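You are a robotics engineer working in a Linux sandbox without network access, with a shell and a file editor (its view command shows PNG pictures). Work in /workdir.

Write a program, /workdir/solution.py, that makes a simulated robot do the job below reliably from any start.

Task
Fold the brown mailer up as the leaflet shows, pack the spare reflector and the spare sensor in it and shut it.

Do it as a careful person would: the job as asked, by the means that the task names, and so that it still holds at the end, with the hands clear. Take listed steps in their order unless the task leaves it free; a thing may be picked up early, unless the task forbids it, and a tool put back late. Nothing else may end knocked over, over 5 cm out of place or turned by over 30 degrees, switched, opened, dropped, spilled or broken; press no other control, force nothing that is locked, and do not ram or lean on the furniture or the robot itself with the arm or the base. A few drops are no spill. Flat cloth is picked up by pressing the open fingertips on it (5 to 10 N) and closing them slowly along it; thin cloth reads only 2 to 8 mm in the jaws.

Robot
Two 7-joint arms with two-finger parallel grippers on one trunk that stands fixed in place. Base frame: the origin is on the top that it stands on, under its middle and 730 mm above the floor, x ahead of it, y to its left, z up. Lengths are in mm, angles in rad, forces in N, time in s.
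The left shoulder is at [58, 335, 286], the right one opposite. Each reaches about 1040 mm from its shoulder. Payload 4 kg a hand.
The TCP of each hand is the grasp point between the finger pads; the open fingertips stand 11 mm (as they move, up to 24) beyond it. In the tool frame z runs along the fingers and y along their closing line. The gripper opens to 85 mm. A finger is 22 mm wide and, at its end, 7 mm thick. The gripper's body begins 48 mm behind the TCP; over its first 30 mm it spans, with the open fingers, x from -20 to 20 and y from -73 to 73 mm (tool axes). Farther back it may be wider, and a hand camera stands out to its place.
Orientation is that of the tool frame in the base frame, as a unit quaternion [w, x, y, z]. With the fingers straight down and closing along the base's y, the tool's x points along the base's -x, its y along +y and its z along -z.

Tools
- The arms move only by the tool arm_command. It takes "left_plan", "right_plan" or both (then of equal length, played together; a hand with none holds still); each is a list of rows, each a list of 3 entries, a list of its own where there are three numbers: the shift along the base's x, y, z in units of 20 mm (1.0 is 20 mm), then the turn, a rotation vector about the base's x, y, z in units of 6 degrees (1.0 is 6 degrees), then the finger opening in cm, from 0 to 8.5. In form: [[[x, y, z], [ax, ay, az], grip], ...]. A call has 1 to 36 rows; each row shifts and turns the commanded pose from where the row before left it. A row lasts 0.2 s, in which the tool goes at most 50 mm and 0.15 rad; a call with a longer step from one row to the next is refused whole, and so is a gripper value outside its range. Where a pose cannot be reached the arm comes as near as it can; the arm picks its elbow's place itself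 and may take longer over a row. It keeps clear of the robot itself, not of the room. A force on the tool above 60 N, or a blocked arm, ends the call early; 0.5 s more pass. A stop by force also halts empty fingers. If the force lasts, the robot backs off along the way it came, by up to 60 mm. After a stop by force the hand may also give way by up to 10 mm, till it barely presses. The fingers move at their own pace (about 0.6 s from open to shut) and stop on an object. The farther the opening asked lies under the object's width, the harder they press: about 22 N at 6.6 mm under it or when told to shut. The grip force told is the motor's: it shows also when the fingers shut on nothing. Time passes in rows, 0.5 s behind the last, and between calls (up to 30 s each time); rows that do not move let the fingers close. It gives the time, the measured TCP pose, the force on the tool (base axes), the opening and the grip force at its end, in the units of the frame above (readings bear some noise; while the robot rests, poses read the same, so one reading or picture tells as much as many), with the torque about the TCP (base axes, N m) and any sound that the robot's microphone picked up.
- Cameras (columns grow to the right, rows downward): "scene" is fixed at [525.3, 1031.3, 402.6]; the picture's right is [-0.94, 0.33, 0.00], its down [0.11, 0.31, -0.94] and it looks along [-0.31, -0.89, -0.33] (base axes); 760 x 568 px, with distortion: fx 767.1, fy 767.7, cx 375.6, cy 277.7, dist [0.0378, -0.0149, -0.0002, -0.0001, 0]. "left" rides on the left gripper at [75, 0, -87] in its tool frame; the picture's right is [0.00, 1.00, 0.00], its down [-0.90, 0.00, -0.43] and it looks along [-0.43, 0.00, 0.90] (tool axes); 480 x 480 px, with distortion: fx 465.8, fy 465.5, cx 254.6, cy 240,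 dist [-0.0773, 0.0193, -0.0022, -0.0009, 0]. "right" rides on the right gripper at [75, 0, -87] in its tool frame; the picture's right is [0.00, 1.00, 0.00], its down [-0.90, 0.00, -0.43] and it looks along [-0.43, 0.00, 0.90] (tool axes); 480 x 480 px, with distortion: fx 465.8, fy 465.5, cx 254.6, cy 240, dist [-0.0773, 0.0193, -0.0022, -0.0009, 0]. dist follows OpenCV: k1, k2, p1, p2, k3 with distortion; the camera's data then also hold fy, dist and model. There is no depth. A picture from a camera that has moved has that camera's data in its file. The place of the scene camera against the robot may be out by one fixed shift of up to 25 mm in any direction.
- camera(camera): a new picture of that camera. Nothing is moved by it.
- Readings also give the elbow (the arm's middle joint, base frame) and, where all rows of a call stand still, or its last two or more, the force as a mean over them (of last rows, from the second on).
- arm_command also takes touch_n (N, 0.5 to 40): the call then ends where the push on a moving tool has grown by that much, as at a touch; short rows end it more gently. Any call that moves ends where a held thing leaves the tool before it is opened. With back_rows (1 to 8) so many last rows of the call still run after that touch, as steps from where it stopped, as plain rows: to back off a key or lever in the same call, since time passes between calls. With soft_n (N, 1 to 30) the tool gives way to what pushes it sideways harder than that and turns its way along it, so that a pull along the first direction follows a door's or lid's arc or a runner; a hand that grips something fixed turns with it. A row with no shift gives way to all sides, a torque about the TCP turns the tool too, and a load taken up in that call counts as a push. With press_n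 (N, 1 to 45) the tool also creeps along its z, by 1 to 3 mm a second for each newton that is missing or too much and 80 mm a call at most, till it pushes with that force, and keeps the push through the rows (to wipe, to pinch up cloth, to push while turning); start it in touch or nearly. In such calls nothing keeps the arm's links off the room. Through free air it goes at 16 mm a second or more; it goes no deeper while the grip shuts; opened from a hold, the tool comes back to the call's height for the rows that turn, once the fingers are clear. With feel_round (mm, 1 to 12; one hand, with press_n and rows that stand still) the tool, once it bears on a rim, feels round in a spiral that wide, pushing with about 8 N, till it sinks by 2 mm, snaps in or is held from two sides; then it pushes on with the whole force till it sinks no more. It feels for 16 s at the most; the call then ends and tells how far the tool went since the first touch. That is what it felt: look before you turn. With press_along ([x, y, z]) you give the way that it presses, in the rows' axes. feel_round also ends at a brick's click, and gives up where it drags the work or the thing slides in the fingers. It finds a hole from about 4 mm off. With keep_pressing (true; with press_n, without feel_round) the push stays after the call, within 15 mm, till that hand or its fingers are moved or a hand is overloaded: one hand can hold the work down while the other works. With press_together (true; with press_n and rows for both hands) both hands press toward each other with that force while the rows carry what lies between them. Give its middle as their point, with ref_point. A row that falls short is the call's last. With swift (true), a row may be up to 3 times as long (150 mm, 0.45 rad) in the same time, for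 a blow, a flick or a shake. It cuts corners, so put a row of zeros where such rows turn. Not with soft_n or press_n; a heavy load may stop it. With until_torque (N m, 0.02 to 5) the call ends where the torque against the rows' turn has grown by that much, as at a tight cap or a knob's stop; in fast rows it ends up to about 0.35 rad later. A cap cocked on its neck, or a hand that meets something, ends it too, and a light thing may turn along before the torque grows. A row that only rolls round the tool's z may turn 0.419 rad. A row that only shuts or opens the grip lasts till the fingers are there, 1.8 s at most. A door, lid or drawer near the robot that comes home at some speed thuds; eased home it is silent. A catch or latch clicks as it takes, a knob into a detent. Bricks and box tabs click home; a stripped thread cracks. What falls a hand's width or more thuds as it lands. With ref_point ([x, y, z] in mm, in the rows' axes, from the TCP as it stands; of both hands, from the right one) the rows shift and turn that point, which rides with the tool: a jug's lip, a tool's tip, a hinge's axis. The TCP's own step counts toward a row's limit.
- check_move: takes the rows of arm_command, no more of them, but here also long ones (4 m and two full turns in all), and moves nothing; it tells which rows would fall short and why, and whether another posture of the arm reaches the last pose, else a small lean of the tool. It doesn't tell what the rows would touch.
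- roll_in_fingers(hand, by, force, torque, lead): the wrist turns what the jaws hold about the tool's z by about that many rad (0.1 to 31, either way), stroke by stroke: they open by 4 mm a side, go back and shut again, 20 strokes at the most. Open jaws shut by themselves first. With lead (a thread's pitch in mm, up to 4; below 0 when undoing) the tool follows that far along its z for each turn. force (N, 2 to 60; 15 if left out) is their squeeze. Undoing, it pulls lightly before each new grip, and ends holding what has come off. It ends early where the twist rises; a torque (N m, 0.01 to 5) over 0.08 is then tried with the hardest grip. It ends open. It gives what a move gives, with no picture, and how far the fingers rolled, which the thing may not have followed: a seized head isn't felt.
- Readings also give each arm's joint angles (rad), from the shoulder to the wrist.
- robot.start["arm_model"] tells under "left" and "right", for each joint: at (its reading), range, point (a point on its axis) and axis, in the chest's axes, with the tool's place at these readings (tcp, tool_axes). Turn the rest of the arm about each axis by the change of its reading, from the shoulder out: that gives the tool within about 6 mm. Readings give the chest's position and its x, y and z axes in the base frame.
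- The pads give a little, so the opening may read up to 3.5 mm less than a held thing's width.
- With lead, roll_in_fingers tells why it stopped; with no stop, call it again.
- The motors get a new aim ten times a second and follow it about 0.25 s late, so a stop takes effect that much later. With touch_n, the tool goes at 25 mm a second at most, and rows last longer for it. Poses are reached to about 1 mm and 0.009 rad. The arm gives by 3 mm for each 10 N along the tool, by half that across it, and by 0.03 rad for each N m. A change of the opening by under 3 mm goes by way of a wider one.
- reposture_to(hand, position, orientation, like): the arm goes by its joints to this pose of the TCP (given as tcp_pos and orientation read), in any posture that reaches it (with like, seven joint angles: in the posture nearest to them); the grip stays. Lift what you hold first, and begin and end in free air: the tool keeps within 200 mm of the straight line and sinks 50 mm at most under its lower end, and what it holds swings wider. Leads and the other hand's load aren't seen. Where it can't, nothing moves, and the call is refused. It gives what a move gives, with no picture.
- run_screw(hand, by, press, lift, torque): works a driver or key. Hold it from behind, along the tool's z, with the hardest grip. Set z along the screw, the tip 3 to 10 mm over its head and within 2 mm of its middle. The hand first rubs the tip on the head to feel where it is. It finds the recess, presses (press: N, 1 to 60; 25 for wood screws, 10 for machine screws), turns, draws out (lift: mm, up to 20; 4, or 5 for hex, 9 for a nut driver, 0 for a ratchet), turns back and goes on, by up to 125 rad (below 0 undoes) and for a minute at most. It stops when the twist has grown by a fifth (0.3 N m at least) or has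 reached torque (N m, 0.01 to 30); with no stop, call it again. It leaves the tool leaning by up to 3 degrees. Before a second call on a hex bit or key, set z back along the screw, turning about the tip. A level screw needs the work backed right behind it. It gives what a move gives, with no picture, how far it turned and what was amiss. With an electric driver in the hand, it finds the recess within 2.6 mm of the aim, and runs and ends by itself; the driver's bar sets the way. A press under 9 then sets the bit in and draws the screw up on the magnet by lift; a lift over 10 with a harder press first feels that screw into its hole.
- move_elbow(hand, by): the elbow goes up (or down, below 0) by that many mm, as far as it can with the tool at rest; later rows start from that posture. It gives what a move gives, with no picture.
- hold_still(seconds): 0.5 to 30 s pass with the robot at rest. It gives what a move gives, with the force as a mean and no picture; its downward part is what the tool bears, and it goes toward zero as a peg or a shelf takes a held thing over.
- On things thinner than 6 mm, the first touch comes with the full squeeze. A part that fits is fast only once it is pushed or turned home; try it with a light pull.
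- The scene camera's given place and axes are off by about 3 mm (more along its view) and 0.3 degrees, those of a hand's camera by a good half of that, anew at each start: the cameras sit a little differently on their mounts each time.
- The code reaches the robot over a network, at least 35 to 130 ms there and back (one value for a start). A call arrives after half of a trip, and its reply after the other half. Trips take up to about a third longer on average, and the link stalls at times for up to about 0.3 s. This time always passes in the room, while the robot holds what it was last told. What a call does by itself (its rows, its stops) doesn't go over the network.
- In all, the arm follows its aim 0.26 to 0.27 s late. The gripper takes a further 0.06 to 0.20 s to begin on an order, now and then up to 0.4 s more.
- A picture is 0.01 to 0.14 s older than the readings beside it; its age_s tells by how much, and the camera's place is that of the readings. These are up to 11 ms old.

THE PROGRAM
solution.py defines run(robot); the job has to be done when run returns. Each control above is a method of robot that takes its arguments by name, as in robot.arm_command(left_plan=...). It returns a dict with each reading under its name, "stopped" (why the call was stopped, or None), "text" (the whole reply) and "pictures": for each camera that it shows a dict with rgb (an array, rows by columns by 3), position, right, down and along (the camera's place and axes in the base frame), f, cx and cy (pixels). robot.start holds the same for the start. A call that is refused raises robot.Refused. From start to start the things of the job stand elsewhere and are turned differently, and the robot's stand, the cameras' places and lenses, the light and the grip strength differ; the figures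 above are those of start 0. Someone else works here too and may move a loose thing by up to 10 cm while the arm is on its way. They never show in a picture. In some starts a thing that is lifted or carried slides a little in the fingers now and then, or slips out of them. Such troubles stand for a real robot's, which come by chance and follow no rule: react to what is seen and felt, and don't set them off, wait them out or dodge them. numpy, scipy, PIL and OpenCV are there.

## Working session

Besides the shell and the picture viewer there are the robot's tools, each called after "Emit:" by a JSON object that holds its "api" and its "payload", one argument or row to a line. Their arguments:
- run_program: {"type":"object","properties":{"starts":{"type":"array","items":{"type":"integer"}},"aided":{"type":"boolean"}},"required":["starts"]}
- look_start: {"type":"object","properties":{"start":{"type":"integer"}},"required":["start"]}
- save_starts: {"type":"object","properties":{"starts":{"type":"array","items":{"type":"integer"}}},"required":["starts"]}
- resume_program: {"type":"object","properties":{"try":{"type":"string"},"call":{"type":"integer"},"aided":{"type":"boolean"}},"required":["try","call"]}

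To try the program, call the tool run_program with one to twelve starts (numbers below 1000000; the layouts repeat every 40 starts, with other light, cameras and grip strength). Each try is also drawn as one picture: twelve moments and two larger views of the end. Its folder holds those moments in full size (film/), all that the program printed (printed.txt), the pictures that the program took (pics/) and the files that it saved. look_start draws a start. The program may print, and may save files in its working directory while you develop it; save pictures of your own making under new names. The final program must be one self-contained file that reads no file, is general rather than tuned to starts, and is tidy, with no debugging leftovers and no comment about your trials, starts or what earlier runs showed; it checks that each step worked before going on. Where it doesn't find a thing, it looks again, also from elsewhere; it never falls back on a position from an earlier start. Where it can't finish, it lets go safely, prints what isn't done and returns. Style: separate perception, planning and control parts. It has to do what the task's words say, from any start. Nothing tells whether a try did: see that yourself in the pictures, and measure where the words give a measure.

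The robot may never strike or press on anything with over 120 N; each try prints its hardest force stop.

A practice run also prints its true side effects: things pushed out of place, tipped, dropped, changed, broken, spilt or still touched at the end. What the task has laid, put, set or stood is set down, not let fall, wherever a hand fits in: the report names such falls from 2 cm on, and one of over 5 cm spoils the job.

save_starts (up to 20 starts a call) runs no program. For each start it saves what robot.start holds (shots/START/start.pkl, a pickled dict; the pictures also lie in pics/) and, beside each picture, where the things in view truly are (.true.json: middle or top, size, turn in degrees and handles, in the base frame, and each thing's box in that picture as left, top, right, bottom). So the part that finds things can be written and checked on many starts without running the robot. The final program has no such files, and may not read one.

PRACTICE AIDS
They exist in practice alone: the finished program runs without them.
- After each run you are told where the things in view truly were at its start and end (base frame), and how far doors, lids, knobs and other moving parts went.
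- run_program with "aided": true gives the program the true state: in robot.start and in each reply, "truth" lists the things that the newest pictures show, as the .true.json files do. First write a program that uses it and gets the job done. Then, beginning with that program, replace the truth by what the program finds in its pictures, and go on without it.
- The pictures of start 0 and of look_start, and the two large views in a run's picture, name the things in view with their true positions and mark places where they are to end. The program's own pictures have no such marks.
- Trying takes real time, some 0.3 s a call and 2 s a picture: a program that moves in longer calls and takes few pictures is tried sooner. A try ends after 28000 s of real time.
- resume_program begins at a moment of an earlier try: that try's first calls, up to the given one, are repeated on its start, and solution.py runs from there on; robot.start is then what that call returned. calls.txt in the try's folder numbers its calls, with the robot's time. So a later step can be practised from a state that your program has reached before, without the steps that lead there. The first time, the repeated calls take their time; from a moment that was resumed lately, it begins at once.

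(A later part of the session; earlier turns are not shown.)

```bash
cd /workdir && cat src/c_control.py src/c_plan.py
```

```text
# ------------------------------------------------------------------------------------------
# Control
# ------------------------------------------------------------------------------------------


class StepFailed(Exception):
    """A step did not come out as it should."""


class DeadEnd(Exception):
    """Trying the step again will not help."""


class Arms:
    """Takes the hands through waypoints (position, rotation, opening); None keeps an entry as it is."""

    ROWS = 36
    CRUISE = 150
    HOME = [0.79, 0.2, 1.03, 1.65, -0.17, 1.39, 0.0]

    def __init__(self, robot):
        self.robot = robot
        self.reply = robot.start
        self.aim = {hand: self.pose(hand) for hand in HANDS}
        self.grip = {hand: float(np.clip(self.opening(hand), 0, OPEN)) for hand in HANDS}
        self.homes = {hand: vec(360, SIDE[hand] * 250, 330) for hand in HANDS}
        self.clicks = 0
        dbg_note(robot.start)  #DBG

    def pose(self, hand):
        w, x, y, z = self.reply[hand + "_orientation"]
        return vec(*self.reply[hand + "_tcp_pos"]), Rotation.from_quat([x, y, z, w]).as_matrix()

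    def force(self, hand):
        return vec(*self.reply[hand + "_contact_force"])

    def opening(self, hand):
        return self.reply[hand + "_opening"]

    def swing(self, hand):  #DBG
        outward = heading(bearing(wrist_from_shoulder(hand, *self.pose(hand))) + SIDE[hand] * 90)  #DBG
        return (self.reply[hand + "_elbow"] - SHOULDER[hand]) @ outward  #DBG

    def elbow_sticks_out(self, hand, goal):
        """Whether the elbow stands outward of the wrist, and would come outward of the shoulder at goal."""
        now, then = (bearing(wrist_from_shoulder(hand, *pose[:2])) for pose in (self.here(hand), goal))
        elbow = self.reply[hand + "_elbow"] - SHOULDER[hand]
        return SIDE[hand] * (turn(UP, -now) @ elbow)[1] > 20 and SIDE[hand] * (turn(UP, then - now) @ elbow)[1] > 0

    def here(self, hand):
        return (*self.aim[hand], self.grip[hand])

    def picture(self, camera):
        reply = self.robot.camera(camera=camera)
        dbg_note(reply, camera)  #DBG
        return reply["pictures"][camera]

    def _rows(self, paths, speed, spin):
        """Rows for each hand, the waypoint that each row leads to, and the waypoints filled in."""
        rows, filled, owner = {hand: [] for hand in paths}, {hand: [] for hand in paths}, []
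        for i in range(max(map(len, paths.values()))):
            steps = {}
            for hand, path in paths.items():
                last = filled[hand][-1] if i else self.here(hand)
                new = [old if entry is None else entry for entry, old in zip(path[min(i, len(path) - 1)], last)]
                filled[hand].append(new)
                steps[hand] = new[0] - last[0], turn_vector(new[1] @ last[1].T), new[2]
            count = int(max(1, *(np.ceil(max(np.linalg.norm(shift) / speed, np.linalg.norm(twist) / spin))
                                 for shift, twist, _ in steps.values())))
            for hand, (shift, twist, opening) in steps.items():
                rows[hand] += [[(shift / count / 20).tolist(), (twist / count / 6).tolist(), opening / 10]] * count
            owner += [i] * count
        return rows, owner, filled

    def move(self, paths, speed=45, spin=8, carrying=False, make_way=True, **options):
        """Plays the paths together, at speed mm and spin degrees a row. Tells whether they ran to their end.
        It goes on where card has left the fingers, and once where the arms are in each other's way."""
        rows, owner, filled = self._rows(paths, speed, spin)
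        for first in range(0, len(owner), self.ROWS):
            plans = {hand + "_plan": rows[hand][first:first + self.ROWS] for hand in paths}
            self.reply = self.robot.arm_command(**plans, **options)
            self.clicks += sum(line.count("click") for line in self.reply["text"].split("\n") if "heard" in line)
            stopped, short = self.reply["stopped"], "out of reach" in self.reply["text"]
            dbg_note(self.reply)  #DBG
            if stopped or short:
                break
        dbg_move(self, filled)  #DBG
        for hand in paths:
            self.aim[hand] = self.pose(hand) if stopped or short else tuple(filled[hand][-1][:2])
            self.grip[hand] = filled[hand][-1][2]
        for hand in re.findall(r"\((left|right) hand\)", stopped or ""):
            self.aim[hand] = self.pose(hand)
        released = not carrying and re.search(r"row (\d+).*left the tool", stopped or "")
        crowded = make_way and not stopped and re.search(r"row (\d+): the arm would meet the other", self.reply["text"])
        if crowded:
            self.raise_elbows()
        if released or crowded:
            rest = owner[min(first + int((released or crowded)[1]), len(owner)) - 1]
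            return self.move({hand: filled[hand][rest:] for hand in paths}, speed, spin, carrying,
                             make_way and not crowded, **options)
        return not stopped and not short

    def raise_elbows(self):
        for hand in HANDS:
            with suppress(self.robot.Refused):
                self.reply = self.robot.move_elbow(hand=hand, by=300)
                dbg_note(self.reply); dbg("ELBOW", hand, "sw%.0f" % self.swing(hand))  #DBG

    def follow(self, hand, path, speed=45, spin=8, **options):
        return self.move({hand: path}, speed, spin, **options)

    def feel(self, hand, shift, force, speed=5):
        """Goes straight on by shift, or till the tool meets that force. Returns how far it went."""
        (position, rotation), length = self.aim[hand], np.linalg.norm(shift)
        if self.follow(hand, [(position + shift, None, None)], speed, carrying=True, touch_n=force):
            return length
        gone = (self.pose(hand)[0] - position) @ shift / length
        if "row's line" in (self.reply["stopped"] or ""):
            self.aim[hand] = position + gone * shift / length, rotation
        return gone

    def trouble(self):
        return self.reply.get("stopped") or "out of reach"

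    def route(self, hand, goal, height=CRUISE):
        wound = -SIDE[hand] * np.degrees(self.reply[hand + "_joint angles"][6])
        return free_route(hand, self.here(hand), goal, height, wound)

    def routes(self, goals, height=CRUISE):
        """Routes of equal length for these hands, so that they come down together."""
        paths = {hand: self.route(hand, goal, height) for hand, goal in goals.items()}
        length = max(map(len, paths.values()))
        for path in paths.values():
            path[-1:-1] = [path[-2]] * (length - len(path))
        return paths

    def turns(self, goals, height):
        """The goals in groups: all in one if the hands keep apart on their routes, else in the safer order."""
        if len(goals) == 1:
            return [goals]
        ways = {hand: sampled([self.here(hand)] + path) for hand, path in self.routes(goals, height).items()}
        orders = [(hands_gap(*ways.values()), [goals])]
        for first, second in (HANDS, HANDS[::-1]):
            if orders[0][0] < 25:
                room = min(hands_gap(ways[first], ways[second][:1]), hands_gap(ways[first][-1:], ways[second]))
                orders.append((room - 5, [{hand: goals[hand]} for hand in (first, second)]))
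        if len(orders) > 1: dbg("TURNS", [round(order[0]) for order in orders])  #DBG
        return max(orders, key=lambda order: order[0])[1]

    def travel(self, goals, height=CRUISE):
        """Goes through free air to a waypoint for each hand, and comes to rest there."""
        for hand, goal in goals.items():
            if self.elbow_sticks_out(hand, goal):
                self.go_home(hand)
        for group in self.turns(goals, height):
            self._travel(group, height)

    def _travel(self, goals, height):
        """What the readings show of a lasting offset at the goals is taken into the aim."""
        def go():
            return self.move({hand: path + path[-1:] * 3 for hand, path in self.routes(goals, height).items()}, spin=8.4)

        if not go():
            for hand in [hand for hand in goals if f"{hand} hand out of reach" in self.reply["text"]]:
                self.go_home(hand)
            if self.reply["stopped"] or not go():
                raise StepFailed(f"a hand did not get to its place ({self.trouble()})")
        for hand in goals:
            self.aim[hand] = 0.7 * self.aim[hand][0] + 0.3 * self.pose(hand)[0], self.aim[hand][1]

    def go_home(self, hand):
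        """Brings the arm by its joints, high over the bench, into a plain posture with the elbow tucked in."""
        position, rotation, opening = self.here(hand)
        lifted = eased(hand, (vec(*position[:2], max(position[2], 330)), rotation, opening))
        if not self.follow(hand, [lifted]) and self.reply["stopped"]:
            raise StepFailed(f"the {hand} hand cannot rise ({self.trouble()})")
        inward = -SIDE[hand] * np.radians(bearing(self.homes[hand] - SHOULDER[hand]))
        with suppress(self.robot.Refused):
            self.reply = self.robot.reposture_to(hand=hand, position=self.homes[hand].tolist(), orientation=[0, 1, 0, 0],
                                                 like=[float(self.HOME[0] + inward), *self.HOME[1:]])
            dbg_note(self.reply); dbg("REPOSTURE", hand, self.pose(hand)[0], "sw%.0f" % self.swing(hand), self.reply["stopped"])  #DBG
            self.aim[hand] = self.pose(hand)

    def draw_in(self, hand):
        """Draws a hand that stands far out in below its own forearm, where nothing should be in the way.
        If something is, it steps aside first."""
        for aside in (0, -40, 80):
            position, rotation, _ = self.here(hand)
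            forearm = (self.reply[hand + "_elbow"] - position) * (1, 1, 0)
            length = min(np.linalg.norm(forearm), np.linalg.norm((SHOULDER[hand] - position)[:2]) - 230)
            if SIDE[hand] * position[1] < 400 or length < 0:
                return
            near = vec(*position[:2], max(400, position[2] + 10)) + length * unit(forearm)
            if self.follow(hand, [(point + aside * X, rotation, None) for point in (position, near)], 25):
                return

    def reaches(self, paths):
        """Asks the robot whether the hands can go along these paths together."""
        rows, _, _ = self._rows(paths, 1000, 90)
        try:
            reply = self.robot.check_move(**{hand + "_plan": rows[hand] for hand in paths})
        except self.robot.Refused:
            return False
        NCALL[0] += 1; dbg("check", *paths, reply["text"][:200])  #DBG
        return "short" not in reply["text"]

# ------------------------------------------------------------------------------------------
# Planning
# ------------------------------------------------------------------------------------------


def eased(hand, waypoint):
    """The waypoint, shifted level toward or from the shoulder till the arm is at ease there."""
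    point, rotation, opening = waypoint
    wrist = wrist_from_shoulder(hand, point, rotation)
    outward = heading(bearing(wrist))
    point = point + max(np.sqrt(max(NEAREST ** 2 - wrist[2] ** 2, 0)) - wrist @ outward, 0) * outward
    for _ in range(30):
        if np.linalg.norm(wrist_from_shoulder(hand, point, rotation)) > FARTHEST or wrist_bend(hand, point, rotation) > MOST_BEND:
            point = point - 8 * outward
    return point, rotation, opening


def free_route(hand, start, goal, height=0, wound=0.0):
    """Waypoints up, over at that height or above, and down to goal. They turn the way that the last joint,
    wound as far as given, allows, and keep within the arm's reach."""
    (p0, r0, _), (p1, r1, opening) = start, goal
    height = max(p0[2], p1[2], height)
    (az0, lean0), (az1, lean1) = tool_angles(r0), tool_angles(r1)
    out0, out1 = (bearing(wrist_from_shoulder(hand, p, r)) for p, r in ((p0, r0), (p1, r1)))
    twist = wrap(az1 - out1) - (wound + wrap(az0 - out0 - wound)) + out1 - out0
    path = []
    for k in np.linspace(0, 1, int(max(abs(twist) / 33, np.linalg.norm((p1 - p0)[:2]) / 130)) + 2):
        point, rotation = vec(*(p0 + k * (p1 - p0))[:2], height), turn(lean0 + k * (lean1 - lean0)) @ tool(az0 + k * twist)
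        path.append(eased(hand, (point, rotation, opening if k else start[2])))
    return path + [goal]


def within_reach(hand, waypoint):
    wrist = wrist_from_shoulder(hand, *waypoint[:2])
    twist = wrap(tool_angles(waypoint[1])[0] - bearing(wrist))
    return NEAREST - 1 <= np.linalg.norm(wrist) <= FARTHEST and abs(twist) <= 150 and abs(bearing(wrist)) < 125


def frame_in_reach(hand, mailer, place, frames):
    """The first of the tool frames in which the hand reaches that place on the mailer, else the last."""
    for frame in frames:
        if within_reach(hand, tips_on(mailer.point(*place), mailer.tool(*frame), OPEN)):
            break
    return frame


def hand_balls(waypoint):
    """Balls (x, y, z, radius) that cover the fingers, the gripper, its camera and the wrist."""
    position, rotation, opening = waypoint
    balls = [(0, k * y, z, radius) for k in (1, -1) for y, z, radius in
             ((opening / 2 + 4, 8, 11), (opening / 2 + 8, -16, 13), (opening / 2 + 18, -42, 15), (58, -75, 15))]
    balls += [(0, 0, -z, 44) for z in range(110, 340, 45)]
    balls += [(82, 0, -97, 22), (58, 28, -152, 28), (58, -28, -152, 28), (-40, 0, -100, 20)]
    balls = np.array(balls, float)
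    balls[:, :3] = balls[:, :3] @ rotation.T + position
    return balls


def gap(balls, others):
    distances = np.linalg.norm(balls[:, None, :3] - others[:, :3], axis=2)
    return (distances - balls[:, None, 3] - others[:, 3]).min()


def sampled(path):
    """The waypoints of the path, with three more on each leg."""
    return [(p0 + k * (p1 - p0), turn(turn_vector(r1 @ r0.T), k) @ r0, OPEN if opening is None else opening)
            for (p0, r0, _), (p1, r1, opening) in zip(path, path[1:]) for k in np.linspace(0, 1, 5)]


def hands_gap(way, other):
    """The least room between two hands that go along these ways together; on a shorter way a hand waits."""
    pairs = zip_longest(way, other, fillvalue=min(way, other, key=len)[-1])
    return min(gap(hand_balls(one), hand_balls(two)) for one, two in pairs)


def robot_balls():
    """Balls that cover the two arms' columns and the mast between them."""
    balls = [(x, y, z, 48 if z < 220 else 68) for x, y, _ in SHOULDER.values() for z in range(10, 320, 30)]
    balls += [(0, 0, 20, 52), (25, 0, 70, 40)] + [(-0.125 * z, 0, z, 32) for z in range(70, 700, 35)]
    return np.array(balls, float)


class Site:
    """The free bench, the fixed things round it, and where on it the mailer lies at each stage of the job:
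    while flat, while the lid is rising, for packing and the wings, for the tuck flap, and for shutting.
    On a walled bench a wall stands ahead, with the leaflet's easel before it on the left."""

    def __init__(self, bench, walled):
        self.bench, self.fixed = bench, robot_balls()
        self.wall, self.lead = np.inf, 1
        places = {"flat": (280, 0), "rising": (380, 0), "wings": (280, 0), "tuck": (280, 0), "shut": (280, 0)}
        if walled:
            edge = far_edge(bench)
            self.wall, self.lead = np.percentile(edge[:, 0], 85), -1
            easel = edge[(edge[:, 0] < self.wall - 150) & (edge[:, 1] > -150)]
            slope = [(x + 25 + 0.72 * z, y, z, 20) for x, y in easel[2::5] for z in range(10, 270, 25)]
            self.fixed = np.vstack([self.fixed, *slope, (self.wall + 1e6, 0, 0, 1e6)])
            corner = easel[:, 1].min(initial=np.inf)
            y = min(corner - 280, -150)
            places = {"flat": (min(380, self.wall - 260), y), "rising": (440, y), "wings": (285, -150),
                      "tuck": (min(245, self.wall - 395), -140), "shut": (min(190, self.wall - 460), min(corner - 180, -160))}
        self.places = {stage: Mailer({"x": x, "y": y, "yaw": 90}) for stage, (x, y) in places.items()}

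    def flank(self, side, distance):
        """The y that lies that far to this side of all the places."""
        return side * (max(side * place["y"] for place in self.places.values()) + distance)

    def slide(self, mailer, goal):
        """The stations on the blank's way to goal. On a walled bench it first goes sideways, past the easel."""
        return [goal] if self.lead > 0 else [mailer.changed({"y": goal["y"]}), goal]

    def off_wall(self, waypoint):
        """The waypoint, drawn in if the hand would come near the wall."""
        balls = hand_balls(waypoint)
        return shifted(waypoint, -max((balls[:, 0] + balls[:, 3]).max() + 25 - self.wall, 0) * X)

    def obstacles(self, mailer, items=()):
        """Balls on the fixed things, on what stands up of the mailer, and on these items."""
        points = [outline.mean(0) + k * (point - outline.mean(0)) for outline in mailer.outlines().values()
                  for a, b in zip(outline, np.roll(outline, -1, 0))
                  for point in np.linspace(a, b, int(np.linalg.norm(b - a) // 25) + 2) for k in (1, 0.6, 0.2)]
        balls = [(*point, 3) for point in points if point[2] > 8]
        balls += [(*(item.centre + 10 * UP + k * item.length * heading(item.yaw)), item.width / 2)
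                  for item in items for k in (-0.3, 0, 0.3)]
        return np.vstack([self.fixed, *balls])


class Crease:
    """A point on a crease whose panel lies along flat and folds toward rise; paths for shut fingers on it."""

    def __init__(self, point, flat, rise=UP):
        self.point, self.flat, self.rise = point, flat, rise

    def along(self, angle):
        return self.flat * cos(angle) + self.rise * sin(angle)

    def at(self, angle, radius):
        return self.point + radius * self.along(angle)

    def push(self, rotation, angle, radius):
        """The fingertips on the panel's outer face."""
        inward = self.along(angle + 90)
        return tips_against(self.at(angle, radius) - inward * CARD / 2, inward, rotation)

    def sweep(self, rotation, angles, radius):
        return [self.push(rotation, angle, radius) for angle in angles]

    def beside(self, rotation, distance, height):
        """The fingertips that far from the crease and that high above the bench."""
        return tips_on(vec(*(self.point + distance * self.flat)[:2], height), rotation)

    def prop(self, rotation, angle, length, bite=0, under=20):
        """The fingers' side against the free edge of the rising panel."""
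        return self.beside(rotation, length * cos(angle) + CARD / 2 * sin(angle) + 13 - bite,
                           max(1.5, CARD / 2 + length * sin(angle) - under))


class SideWall:
    """Waypoints for the hand that rolls a side wall. The wall's folds are those of its outer panel, of the
    narrow strip on its top, and of its inner panel."""

    V = 30

    def __init__(self, mailer, side):
        self.mailer, self.side = mailer, side
        self.rotation = mailer.tool(0, 17)
        self.crease = Crease(mailer.point(side * 108, self.V, CARD / 2), side * mailer.u)

    def at(self, u, z, opening=0, tilt=0, width=0):
        """The fingertips about u and at the height z when they stand that wide; tilt leans the wrist inward."""
        rotation = self.mailer.tool(0, 17, -self.side * tilt)
        return with_grip(tips_on(self.mailer.point(self.side * u, self.V, z), rotation, width), opening)

    def astride(self, z, width):
        """The fingers open by that width, the outer one on the upright wall."""
        return self.at(110 - width / 2, z, width, width=width)

    def under_edge(self, outer, inner, clear=0):
        point = self.crease.at(outer, 70) + 62 * self.crease.along(outer + inner) + (13 + clear) * self.crease.flat
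        return tips_on(vec(*point[:2], max(4, point[2] - 25)), self.rotation)

    def on_inner_panel(self, outer, top, inner, radius, opening=0):
        """The finger that is nearer the mailer's middle on the inner panel, at these three folds."""
        along, rotation = self.crease.along, self.rotation
        point = self.crease.at(outer, 63) + 7 * along(outer + top) + radius * along(outer + top + inner)
        inward = along(outer + top + inner + 90)
        finger = -np.sign(rotation[:, 1] @ self.crease.flat)
        middle = rotation @ vec(0, finger * (opening / 2 + 3.5), 0)
        lead = ((tip_corners(opening, (finger,)) @ rotation.T - middle) @ inward).max()
        return tips_at(point - (lead + CARD / 2) * inward - middle, rotation, opening)

    def on_top(self, v, z, opening=0):
        return with_grip(tips_on(self.mailer.point(self.side * 104, v, z), self.mailer.tool(0, 12)), opening)


def front_crease(mailer, u):
    return Crease(mailer.point(u, -66.5, CARD / 2), -mailer.v)


def back_ear_crease(mailer, side):
    return Crease(mailer.point(side * 104.5, 98, CARD / 2), side * mailer.u)


def front_pinch(mailer, u, azimuth):
    """The way in to the raised front wall, ending with the wall pinched."""
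    crease, rotation = front_crease(mailer, u), mailer.tool(azimuth, 20)
    path = [tips_at(crease.at(angle, 38), rotation, opening) for angle, opening in ((48, 60), (58, 40), (66, 20), (70, 0))]
    return [drawn_back(path[0], 35)] + path


def carried(waypoint, mailer, goal):
    """The waypoint of a hand that holds the mailer, once the mailer has come to goal."""
    rotation = goal.frame @ mailer.frame.T
    return goal.origin + rotation @ (waypoint[0] - mailer.origin), rotation @ waypoint[1], waypoint[2]


def front_lift(mailer, u, frame):
    """The two strokes in which the fingers' narrow side raises the flat front wall by its edge: a short one by
    friction, and a long one from below."""
    crease, rotation = front_crease(mailer, u), mailer.tool(*frame)
    short = ((0, -7, -5), (0, -7, 3), (0, -7, 3), (0, 10, 3), (10, 13, 3), (20, 15, 3), (30, 15, 4))
    long = ((0, -3, -22), (0, -10, -14), (0, -10, -2), (10, 10, 9), (20, 10, 10), (32, 10, 13), (45, 9, 16), (57, 7, 18),
            (68, 5, 18), (80, 3, 18))
    return [[crease.beside(rotation, 63 * cos(angle) + 11 - bite, 63 * sin(angle) - under) for angle, bite, under in stroke]
            for stroke in (short, long)]


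def plan_handles(mailer, site):
    """Ways to raise the front wall and carry the blank to its place by it, the best first. Each gives the lifting
    hand's side, its place along the wall, its frame for the lift, its azimuth for the pinch, and the place and
    frame of the pinning hand."""
    goal, options = site.places["flat"], []
    fixed = site.obstacles(mailer.changed({"front": 0, ("front ear", 1): 0, ("front ear", -1): 0}))
    for side, u, azimuth, lean in product((1, -1) if site.lead > 0 else (-1,), (40, 10, -40, 70, -70), (-90, 90), (0, -10, 10)):
        _, lift = front_lift(mailer, side * u, (0, 0, side * lean))
        pinch = front_pinch(mailer, side * u, side * azimuth)[-1]
        poses = [lift[2], lift[-1], pinch]
        if not all(within_reach(HAND[side], pose) for pose in poses + [carried(pinch, mailer, goal)]):
            continue
        lifter = np.vstack([hand_balls(pose) for pose in poses])
        if gap(lifter, fixed) < 12:
            continue
        for pin_u, pin_v, pin_azimuth, pin_lean in product((0, -20, -45, -80), (45, 20), (180, -78, 0), (0, 12)):
            place, frame = (side * (u + pin_u), pin_v, CARD), (side * pin_azimuth, pin_lean)
            pin = tips_on(mailer.point(*place), mailer.tool(*frame), OPEN)
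            if abs(place[0]) > 110 or not within_reach(HAND[-side], pin):
                continue
            room = min(gap(hand_balls(pin), fixed), gap(hand_balls(pin), lifter))
            if room > 10:
                cost = (abs(lean) + pin_lean + abs(u - 40) / 8 + abs(pin_u) / 4 + (azimuth > 0) * 5
                        + (pin_azimuth != 180) * 6 + max(0, 25 - room) - side)
                options.append((cost, side, side * u, (0, 0, side * lean), side * azimuth, place, frame))
    return [option[1:] for option in sorted(options, key=lambda option: option[0])]


def between(mailer, goal, share):
    values = {name: mailer[name] + share * (goal[name] - mailer[name]) for name in ("x", "y")}
    return mailer.changed({**values, "yaw": mailer["yaw"] + share * wrap(goal["yaw"] - mailer["yaw"])})


def turning_stations(mailer, site):
    """The poses through which a blank that faces the robot slides into the open and turns round clockwise."""
    if not mailer.faces_robot():
        return []
    stations = []
    for share in np.linspace(0, 1, 15):
        yaw = mailer["yaw"] - share * ((mailer["yaw"] - 100) % 360)
        middle = site.places["flat"].origin + vec(-150, 45, 0) + max(2.5 * share - 1.5, 0) * vec(55, 10, 0)
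        x, y, _ = middle - 60 * heading(yaw + 90)
        stations.append(mailer.changed({"x": x, "y": y, "yaw": wrap(yaw)}))
    return site.slide(mailer, stations[0]) + stations[1:]


def work_area(stations):
    """How far each cell lies from all that the flat blank sweeps on its way through the stations, from where it
    slides forward, and from where the fingers work round it at the last."""
    flat = [Mailer(station.place()) for station in stations]
    flat.append(flat[-1].changed({"x": flat[-1]["x"] + 100}))
    swept = [outline for a, b in zip(flat, flat[1:]) for share in np.linspace(0, 1, 12)
             for outline in between(a, b, share).outlines().values()]
    swept.append([flat[-2].point(u, v, 0) for u, v in ((268, -20), (268, 45), (195, 120), (-195, 120), (-268, 45), (-268, -20))])
    return cv2.distanceTransform(1 - BENCH.fill(swept), cv2.DIST_L2, 5) * BENCH.cell


def room_for(item, distances):
    """The least of the distances under the item."""
    under = BENCH.fill([item.outline()]) > 0
    return distances[under].min() if under.any() else 0.0


class Grasp:
    """A hand's hold on an item: across its width, the wrist leaning along its length toward the camera.
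    The hand may come skewed, offset along the item, or aside, so that the closing fingers slide the item."""

    def __init__(self, hand, item, half_turn, lean, skew=0, offset=0, aside=0):
        self.hand, self.item, self.half_turn, self.lean = hand, item, half_turn, lean
        self.skew, self.offset, self.aside = skew, offset, aside

    def pose(self, centre, azimuth, opening):
        """The waypoint for the item standing at centre with its length along azimuth."""
        rotation = turn(UP, azimuth) @ tool(0, self.lean)
        point = centre + self.offset * heading(azimuth) + 3 * UP + 6 * rotation[:, 2] * (1, 1, 0)
        return with_grip(tips_on(point, rotation, self.item.width), opening)

    def pick(self):
        azimuth = self.item.yaw + self.half_turn
        opening = min(OPEN, self.item.width + 26 + 2 * abs(self.aside))
        return self.pose(self.item.centre + self.aside * heading(azimuth + 90), azimuth + self.skew, opening)

    def hover(self):
        return drawn_back(self.pick(), 70)

    def put(self, centre, azimuth):
        return self.pose(centre, azimuth, self.item.width - 8)


def plan_grasps(item, obstacles, bench, leans):
    """Holds on the item that the hands can take, the best first."""
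    options, spare = [], (OPEN - item.width) / 2 - 5
    for hand, half_turn, lean, skew, offset, aside in product(HANDS, (0, 180), leans, (0, 12, -12, 22, -22), (0, 15),
                                                              (0, spare, -spare)):
        grasp = Grasp(hand, item, half_turn, lean, skew, offset, aside)
        pick = grasp.pick()
        if abs(aside) + abs(skew) > spare + 12 or not all(within_reach(hand, pose) for pose in (pick, grasp.hover(), shifted(pick, 35 * UP))):
            continue
        balls = hand_balls(pick)
        room = gap(balls, obstacles)
        if room > 5:
            room = min(room, gap(hand_balls(grasp.hover()), obstacles))
            columns, rows = np.clip(BENCH.cells(balls).astype(int), 0, np.array(bench.shape[::-1]) - 1).T
            awkward = abs(lean) * (2 if lean < 0 else 1) + 2.5 * abs(skew) + offset + 1.5 * abs(aside)
            across = max(0, -SIDE[hand] * item.centre[1])
            options.append((awkward + across / 4 + 2 * (~bench[rows, columns]).sum() + 2 * max(0, 25 - room), grasp))
    return [grasp for _, grasp in sorted(options, key=lambda option: option[0])]


def plan_spots(item, free, site, side):
    """Places on that side of the mailer's where the item can wait, its length pointing ahead; the best first."""
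    wanted = vec(265, site.flank(side, 320), 0)
    spots = [Item(item.name, (x, site.flank(side, y)), 0) for x in range(190, 420, 15) for y in range(230, 560, 15)]
    spots = [spot for spot in spots if room_for(spot, free) > 18]
    return sorted(spots, key=lambda spot: np.linalg.norm(spot.centre - wanted))


def way_to_spot(grasp, spot, height=35):
    """The way of the lifted item from where it lies to above the spot."""
    start = shifted(with_grip(grasp.pick(), grasp.item.width - 8), height * UP)
    return free_route(grasp.hand, start, shifted(grasp.put(spot.centre, spot.yaw), height * UP))[:-1]


def slot_in(mailer, item, side):
    return mailer.point(side * (60 - 0.55 * item.width), 5, CARD)


def way_to_slot(grasp, mailer, side):
    """The way of the lifted item: low to the mailer's side, then over the side wall to above its slot."""
    azimuth, near = mailer["yaw"] - 90, np.sign((grasp.item.centre - mailer.origin) @ mailer.u)
    gate = Item(grasp.item.name, mailer.point(near * 215, -12, 0), azimuth)
    low, slot = way_to_spot(grasp, gate), grasp.put(slot_in(mailer, grasp.item, side), azimuth)
    over = shifted(slot, 84 * UP)
    high = (vec(*low[-1][0][:2], over[0][2]), *over[1:])
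    return low + [high, shifted(over, -8 * mailer.v), over]


def way_is_free(hand, way, obstacles):
    return all(within_reach(hand, pose) for pose in way) and all(gap(hand_balls(pose), obstacles) > 4 for pose in sampled(way))
```

```bash
cd /workdir && sed -n 1,380p src/e_job.py
```

```text
# ------------------------------------------------------------------------------------------
# The job
# ------------------------------------------------------------------------------------------

SIDES = (1, -1)
LOOKS = {"front": (150, -85, 250, 0, 16, 0), "above": (140, -120, 390, 0, 10, 0), "side": (175, -75, 190, 55, 9, 12)}
SURVEY = ((300, 240, -90), (380, 150, 0), (300, 240, 90))
SEARCH = ((385, 300, -35), (365, 220, -90), (380, 150, 0), (365, 220, 70))


def require(condition, trouble):
    if not condition:
        raise StepFailed(trouble)


def still(rows, opening=None):
    return [(None, None, opening)] * rows


class Worker:
    """What all the steps share: the arms, the eyes, and what is known of the things."""

    def __init__(self, robot):
        self.arms = Arms(robot)
        self.eyes = Eyes(self.arms)
        self.mailer = self.site = self.held = None
        self.items = {}

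    def glance(self, sides, doubts=None, shift=0):
        """Brings what is known of the mailer up to date, from where these hands are. doubts gives the folds
        that may have changed, with what is expected of them."""
        views, expected = [self.eyes.view(HAND[side]) for side in sides], self.mailer.changed(doubts or {})
        dbg_track(expected, doubts, shift, len(views), self.eyes)  #DBG
        seen = track_mailer(views, expected, doubts or (), shift)
        if mismatch(views, seen) > 0.02:
            again = track_mailer(views, expected, doubts or (), 110)
            seen = min((seen, again), key=lambda mailer: mismatch(views, mailer))
        seen = dbg_seen(seen, mismatch(views, seen), doubts)  #DBG
        self.mailer = seen
        require(mismatch(views, seen) < 0.2, "the mailer does not look as it should")

    def look_pose(self, side, where="front"):
        """A place for looking at the mailer: over a front corner, from higher up, or from the side."""
        u, v, z, azimuth, forward, outward = LOOKS[where]
        frame = self.mailer
        if frame.faces_robot():
            x, y, _ = frame.point(0, 110, 0)
            frame = Mailer({"x": x, "y": y, "yaw": 90})
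        pose = frame.point(side * u, v, z), frame.tool(side * azimuth, forward, side * outward), OPEN
        return eased(HAND[side], self.site.off_wall(pose))

    def look(self, sides, doubts=None, shift=0, where="front"):
        self.arms.travel({HAND[side]: self.look_pose(side, where) for side in sides})
        self.glance(sides, doubts, shift)

    def follow(self, hand, path, speed=45, **options):
        require(self.arms.follow(hand, path, speed, **options), f"the {hand} hand was stopped ({self.arms.trouble()})")

    def both(self, path_of, speed=45, **options):
        done = self.arms.move({HAND[side]: path_of(side) for side in SIDES}, speed, **options)
        require(done, f"the hands were stopped ({self.arms.trouble()})")

    def pin(self, hand, place, frame, force=28):
        """Presses the blank on the bench with the open fingers."""
        point, rotation = self.mailer.point(*place), self.mailer.tool(*frame)
        self.arms.travel({hand: tips_on(point + 8 * UP, rotation, OPEN)})
        self.follow(hand, [tips_on(point - 11 * UP, rotation, OPEN)], 5)
        pressure = self.arms.force(hand)[2]
        require(pressure > 5, "the pinning hand does not bear on the blank")
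        if pressure < force - 4:
            self.follow(hand, [tips_on(point - min(26, 1 + 10 * force / pressure) * UP, rotation, OPEN)], 4)

    def require_pinch(self, hand, what, thickness=CARD):
        require(abs(self.arms.opening(hand) - thickness) < 2 + thickness / 6, f"the {hand} hand missed the {what}")

    def let_go(self, hand, opening=40):
        pose = with_grip(self.arms.here(hand), opening)
        self.arms.follow(hand, [pose] * 3 + [shifted(drawn_back(pose, 45), 15 * UP)])

    def hands_off(self):
        """Sets down what is carried, lets go and lifts both hands clear."""
        if "blocked" in self.arms.trouble():
            self.arms.raise_elbows()
        if self.held:
            hand, item, self.held = self.held.hand, self.held.item, None
            self.arms.feel(hand, -self.arms.here(hand)[0][2] * UP, 4)
            self.items[item.name] = Item(item.name, self.arms.pose(hand)[0], item.yaw)
            self.let_go(hand, min(OPEN, self.arms.opening(hand) + 12))
        for hand in HANDS:
            if 1.5 < self.arms.opening(hand) < 14:
                self.let_go(hand, 30)
            position, rotation, _ = self.arms.here(hand)
            if position[2] < 200:
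                self.arms.follow(hand, [(vec(*position[:2], 200), rotation, None)], 25)

    def attempt(self, step, arguments, folds, tries=6):
        """Does a step. After a failure it takes the hands off, looks at these folds and begins the step anew."""
        for number in range(tries):
            try:
                if number:
                    self.hands_off()
                if number and folds:
                    self.look(SIDES, {name: self.mailer[name] for name in folds}, 40, "above")
                return step(*arguments)
            except (StepFailed, self.arms.robot.Refused) as trouble:
                print(f"{step.__name__.replace('_', ' ')}: {trouble}")
                dbg("FAILED", step.__name__, trouble)  #DBG
        raise DeadEnd(f"{tries} attempts failed")


class Surveyor(Worker):
    """Finds the things."""

    def views_from(self, places, height=400):
        """A view from each hand at its (x, y, azimuth)."""
        self.arms.travel({hand: eased(hand, (vec(x, y, height), tool(azimuth), OPEN))
                          for hand, (x, y, azimuth) in places.items()})
        return [self.eyes.view(hand) for hand in places]

    def mirrored_views(self, x, y, azimuth):
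        return self.views_from({HAND[side]: (x, side * y, side * azimuth) for side in SIDES})

    def survey(self):
        for hand in HANDS:
            self.arms.draw_in(hand)
        views = [view for place in SURVEY for view in self.mirrored_views(*place)]
        mailer, share = search_blank(views)
        require(share > 0.4, "the flat mailer is not to be seen")
        self.mailer = self.eyes.calibrate(views, mailer)
        dbg_seen(self.mailer, mismatch(views, self.mailer), None); dbg(self.eyes.mounts, self.eyes.gains)  #DBG
        require(mismatch(views, self.mailer) < 0.1, "the views of the flat mailer do not agree")
        if self.mailer.faces_robot():
            views += self.mirrored_views(380, 150, -150)
        bench = bench_map(views, self.mailer)
        self.site = Site(bench, self.mailer.faces_robot() and far_edge(bench)[:, 0].max() > 540)
        dbg("SITE", self.site.wall, {k: (round(p["x"]), round(p["y"])) for k, p in self.site.places.items()})  #DBG
        for name in Item.SIZES:
            self.find(name, views)
        self.arms.homes = {HAND[side]: vec(360, self.site.flank(side, 250), 330) for side in SIDES}

    def find(self, name, views=()):
        """Finds an item: in these views, else from above its last place, else all over the bench."""
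        item, sure = search_item(views, name, self.site.bench)
        guess = item or self.items.get(name)
        if sure < 0.5 and guess:
            side = 1 if guess.centre[1] > 0 else -1
            self.stand_by(HAND[-side])
            for ahead, azimuth in ((80, 0), (20, -side * 50)):
                x, y = max(guess.centre[0] + ahead, 310), guess.centre[1] - side * 50
                closer = self.views_from({HAND[side]: (x, y, azimuth)}, 330)
                item, sure = max((item, sure), search_item(closer, name, self.site.bench), key=lambda found: found[1])
                if sure >= 0.5:
                    break
        for place in SEARCH:
            if item is None:
                item, sure = search_item(self.mirrored_views(*place), name, self.site.bench)
        require(item, f"the {name} is not to be seen")
        dbg_item(item, sure)  #DBG
        self.items[name] = item

    def stand_by(self, hand):
        place = vec(350, self.site.flank(SIDE[hand], 320), 240)
        if np.linalg.norm(self.arms.here(hand)[0] - place) > 30:
            self.arms.travel({hand: (place, tool(0), None)})


class Packer(Surveyor):
    """Moves the two items."""

    def obstacles(self, name):
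        return self.site.obstacles(self.mailer, [item for other, item in self.items.items() if other != name])

    def plan_packing(self, item, mailer, side):
        """A hold by the near hand in which the item can go straight into the mailer, and the way there."""
        obstacles = self.site.obstacles(mailer)
        for grasp in plan_grasps(item, obstacles, self.site.bench, range(10, 37, 4)):
            if grasp.skew == grasp.offset == grasp.aside == 0 and SIDE[grasp.hand] * (item.centre[1] - mailer["y"]) > 0:
                way = way_to_slot(grasp, mailer, side)
                if way_is_free(grasp.hand, way, obstacles):
                    yield grasp, way

    def plan_parking(self, item, stations):
        """A hold in which the item can go to a free spot beside the work place, and the way there."""
        ground = self.site.bench & (BENCH.fill([other.outline(25) for other in self.items.values() if other.name != item.name]) == 0)
        ground = ground | (BENCH.fill([item.outline(25)]) > 0)
        free = cv2.distanceTransform(ground.astype(np.uint8), cv2.DIST_L2, 5) * BENCH.cell
        free, obstacles = np.minimum(free, work_area(stations)), self.obstacles(item.name)
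        spots = {hand: plan_spots(item, free, self.site, SIDE[hand])[:40] for hand in HANDS}
        for grasp in plan_grasps(item, obstacles, self.site.bench, range(-18, 55, 6))[:80]:
            for spot in spots[grasp.hand]:
                way = way_to_spot(grasp, spot)
                if way_is_free(grasp.hand, way, obstacles):
                    yield grasp, way
                    break

    def approach(self, name, plans):
        """Brings a hand over the item by the first plan that the robot can carry out, and looks closely."""
        item = self.items[name]
        for hand in HANDS:
            self.stand_by(hand)
        for grasp, way in islice(plans(item), 40):
            if self.arms.reaches({grasp.hand: self.arms.route(grasp.hand, grasp.hover(), 220) + [grasp.pick()] + way}):
                break
            dbg("  no:", grasp.hand, grasp.half_turn, grasp.lean, grasp.skew, grasp.offset, grasp.aside, grasp.pick()[0])  #DBG
        else:
            raise StepFailed(f"no hand can take the {name}")
        dbg("grasp", name, grasp.hand, grasp.half_turn, grasp.lean, grasp.skew, grasp.offset, grasp.aside, way[-1][0])  #DBG
        self.arms.travel({grasp.hand: grasp.hover()}, 220)
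        if self.arms.elbow_sticks_out(grasp.hand, way[-1]):
            self.arms.go_home(grasp.hand)
            self.arms.travel({grasp.hand: grasp.hover()}, 220)
        view = self.eyes.view(grasp.hand)
        sharpness, seen = fit_outline(view, item, 22, item.yaw + np.arange(-12, 13))
        coloured, _ = judge_item(view, seen)
        dbg_item(seen, sharpness, coloured)  #DBG
        if sharpness < (0.35 if np.linalg.norm(seen.centre - item.centre) < 6 else 0.5) or coloured < 0.1:
            self.arms.follow(grasp.hand, [drawn_back(grasp.hover(), 90)] * 4)
            self.find(name, [view, self.eyes.view(grasp.hand)])
            return None
        self.items[name] = grasp.item = seen
        return grasp, way

    def transfer(self, name, plans):
        """Picks the item up, carries it along the planned way and sets it down."""
        for _ in range(3):
            ready = self.approach(name, plans)
            if ready:
                break
        require(ready, f"the {name} is not where it was seen")
        grasp, way = ready
        hand, width = grasp.hand, grasp.item.width
        self.follow(hand, [grasp.hover(), drawn_back(grasp.pick(), 36)], 20)
        require(self.arms.feel(hand, 36 * grasp.pick()[1][:, 2], 6) > 33, f"the fingers touched something above the {name}")
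        self.follow(hand, still(5, width - 8))
        if abs(self.arms.opening(hand) - width) > 4:
            self.let_go(hand, width + 26)
            raise StepFailed(f"the fingers missed the {name}")
        self.held = grasp
        lifted = shifted(self.arms.here(hand), 35 * UP)
        arrived = self.arms.follow(hand, [lifted] + way[1:] + still(2), 30, spin=6, carrying=True)
        drop = way[-1][0][2] - grasp.pick()[0][2]
        left = drop - self.arms.feel(hand, -(drop + 3) * UP, 3, 4) if arrived else drop
        if self.arms.opening(hand) < width - 5:
            self.held = None
            self.items[name] = Item(name, self.arms.pose(hand)[0], grasp.item.yaw)
            raise StepFailed(f"the {name} slipped out of the fingers")
        require(left < 12, f"the hand with the {name} was stopped ({self.arms.trouble()})")
        self.held = None
        pose = with_grip(self.arms.here(hand), width + 10)
        self.follow(hand, [pose] * 4 + [shifted(drawn_back(pose, 25), 10 * UP), shifted(drawn_back(pose, 70), 50 * UP)]
                    + still(3), 30)
        azimuth = tool_angles(pose[1])[0]
        self.items[name] = Item(name, pose[0] + 15 * pose[1][:, 2] - grasp.offset * heading(azimuth), azimuth)
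        view = self.eyes.view(hand)
        sharpness, seen = fit_outline(view, self.items[name], 20, self.items[name].yaw + np.arange(-10, 11))
        dbg_item(seen, sharpness, *judge_item(view, seen))  #DBG
        require(sharpness > 0.45 and judge_item(view, seen)[0] > 0.1, f"the {name} is not where it was set down")
        self.items[name] = seen

    def with_search(self, name, step):
        """Does step; if it fails, the item is looked for before the next attempt."""
        try:
            step()
        except StepFailed:
            self.hands_off()
            self.find(name)
            raise

    def clear_away(self, name):
        """Moves the item aside if it lies where the mailer is to be folded."""
        item, site = self.items[name], self.site
        stations = [self.mailer, *turning_stations(self.mailer, site)]
        stations += site.slide(stations[-1], site.places["flat"])
        if room_for(item, work_area(stations)) < 10 or site.flank(-1, 255) < item.centre[1] < site.flank(1, 255):
            self.with_search(name, lambda: self.transfer(name, lambda item: self.plan_parking(item, stations)))

    def is_packed(self, name):
        corners = (self.items[name].outline() - self.mailer.origin) @ self.mailer.frame
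        return abs(corners[:, 0]).max() < 92 and abs(corners[:, 1] - 6).max() < 61

    def pack(self, name):
        others = [self.items[other] for other in self.items if other != name and self.is_packed(other)]
        offset = (others[0] if others else self.items[name]).centre - self.mailer.origin
        side = np.sign(offset @ self.mailer.u) * (-1 if others else 1)

        def step():
            if not any(self.plan_packing(self.items[name], self.mailer, side)):
                self.transfer(name, lambda item: self.plan_parking(item, [self.mailer]))
            self.transfer(name, lambda item: self.plan_packing(item, self.mailer, side))
            require(self.is_packed(name), f"the {name} does not lie well inside")

        if not self.is_packed(name):
            self.with_search(name, step)


class Folder(Surveyor):
    """Folds the blank up into an open box."""

    def raise_edge(self, hand, rotation, crease, length, bite=13):
        """Lifts a flat panel by its edge: first a little by friction, then from below to nearly upright."""
        def at(distance, z):
            return crease.beside(rotation, distance + 7, z)

        self.arms.travel({hand: at(length + 7, 5)}, 130)
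        self.follow(hand, [at(length + beyond, -3) for beyond in (7, 7, 3 - bite)], 4)
        self.follow(hand, [at(length * cos(angle) - depth, length * sin(angle) - 3)
                           for angle, depth in ((7, bite), (15, bite), (30, min(bite, 11)), (42, min(bite, 11)))], 4)
        self.follow(hand, [at(length + 3, 22), at(length + 16, 14), at(length + 16, 2)], 12)
        stations = ((10, 8, 12), (20, 8, 12), (32, 8, 14), (45, 6, 17), (57, 3, 20), (68, 0, 20), (80, 0, 20))
        self.follow(hand, [crease.prop(rotation, angle, length, *rest) for angle, *rest in stations], 12)

    def ease_back(self, hand, rotation, crease, length):
        self.follow(hand, [crease.prop(rotation, angle, length + 3) for angle in (68, 55, 40, 20)], 12)

    def lies_at(self, stage):
        place = self.site.places[stage]
        return np.linalg.norm(self.mailer.origin - place.origin) < 15 and abs(wrap(self.mailer["yaw"] - 90)) < 5

    def pin_and_check(self, side, place, frame):
        """Pins the blank hard with one hand, while the hand of this side looks whether it still lies as it did."""
        self.pin(HAND[-side], place, frame, 37)
        expected = self.mailer
        self.glance([side])
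        require(np.linalg.norm(self.mailer.point(*place) - expected.point(*place)) < 20, "the blank has been moved")

    def carry(self, hand, stations):
        """Slides the mailer through the stations by what this hand holds of it."""
        pose = self.arms.here(hand)
        self.arms.follow(hand, [carried(pose, self.mailer, station) for station in stations] + still(2), 9, spin=1.8)
        self.mailer = self.mailer.changed(stations[-1].place())

    def unpin(self, side, stations):
        """Lifts the pinning hand to where it is clear of the other, which will carry the blank through the stations."""
        hand, hold = HAND[side], self.arms.here(HAND[-side])
        carrier = sampled([hold] + [carried(hold, self.mailer, station) for station in stations])

        def room(pose):
            way = sampled([self.arms.here(hand)] + self.arms.route(hand, pose, 0))
            off_fixed = min(gap(hand_balls(waypoint), self.site.fixed) for waypoint in way)
            return min(hands_gap(way, [hold]), hands_gap([pose], carrier), off_fixed + 12, 25)

        poses = [eased(hand, (mailer.point(side * u, v, 100), mailer.tool(180), OPEN))
                 for mailer in (stations[-1], self.mailer) for u, v in ((120, 40), (0, 55), (-40, 45), (60, 70), (200, 40))]
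        dbg("UNPIN", [round(room(pose)) for pose in poses])  #DBG
        self.arms.travel({hand: max(poses, key=room)}, 0)

    def turn_blank(self):
        """Raises a back ear of a blank that faces the robot, and turns the blank round by it."""
        if not self.mailer.faces_robot():
            return
        ear, place = ("back ear", -1), (70, 98, CARD)
        self.arms.travel({"left": self.look_pose(1)})
        self.pin_and_check(1, place, frame_in_reach("right", self.mailer, place, [(180, 0), (180, -12), (180, -20)]))
        crease, rotation = back_ear_crease(self.mailer, -1), self.mailer.tool(180)
        if self.mailer[ear] < 31:
            self.raise_edge("left", rotation, crease, 62.5, bite=10)
            self.ease_back("left", rotation, crease, 62.5)
        path = [tips_at(crease.at(angle, 32), rotation, opening) for angle, opening in ((42, 76), (62, 44), (78, 20), (90, 0))]
        self.arms.travel({"left": drawn_back(path[0], 55)}, 110)
        self.follow("left", path + still(3), 8)
        self.require_pinch("left", "back ear")
        self.stand_by("right")
        self.carry("left", turning_stations(self.mailer, self.site))
        self.let_go("left", 70)
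        self.look(SIDES, {ear: 43}, 15)
        require(not self.mailer.faces_robot(), "the blank has not turned round")

    def fetch_blank(self):
        """Raises the front wall and carries the blank by it to the work place. Returns the side of the hand."""
        for hand in HANDS:
            self.arms.go_home(hand)
        self.both(lambda side: [shifted(self.arms.here(HAND[side]), -150 * UP)])
        for side, u, lifting, azimuth, place, frame in plan_handles(self.mailer, self.site)[:25]:
            hand, pin = HAND[side], tips_on(self.mailer.point(*place), self.mailer.tool(*frame), OPEN)
            goals = {hand: self.look_pose(side), HAND[-side]: shifted(pin, 150 * UP)}
            paths = self.arms.routes(goals)
            paths[HAND[-side]] += [pin]
            paths[hand] += still(1) + front_lift(self.mailer, u, lifting)[1][2::7]
            if self.arms.reaches(paths):
```

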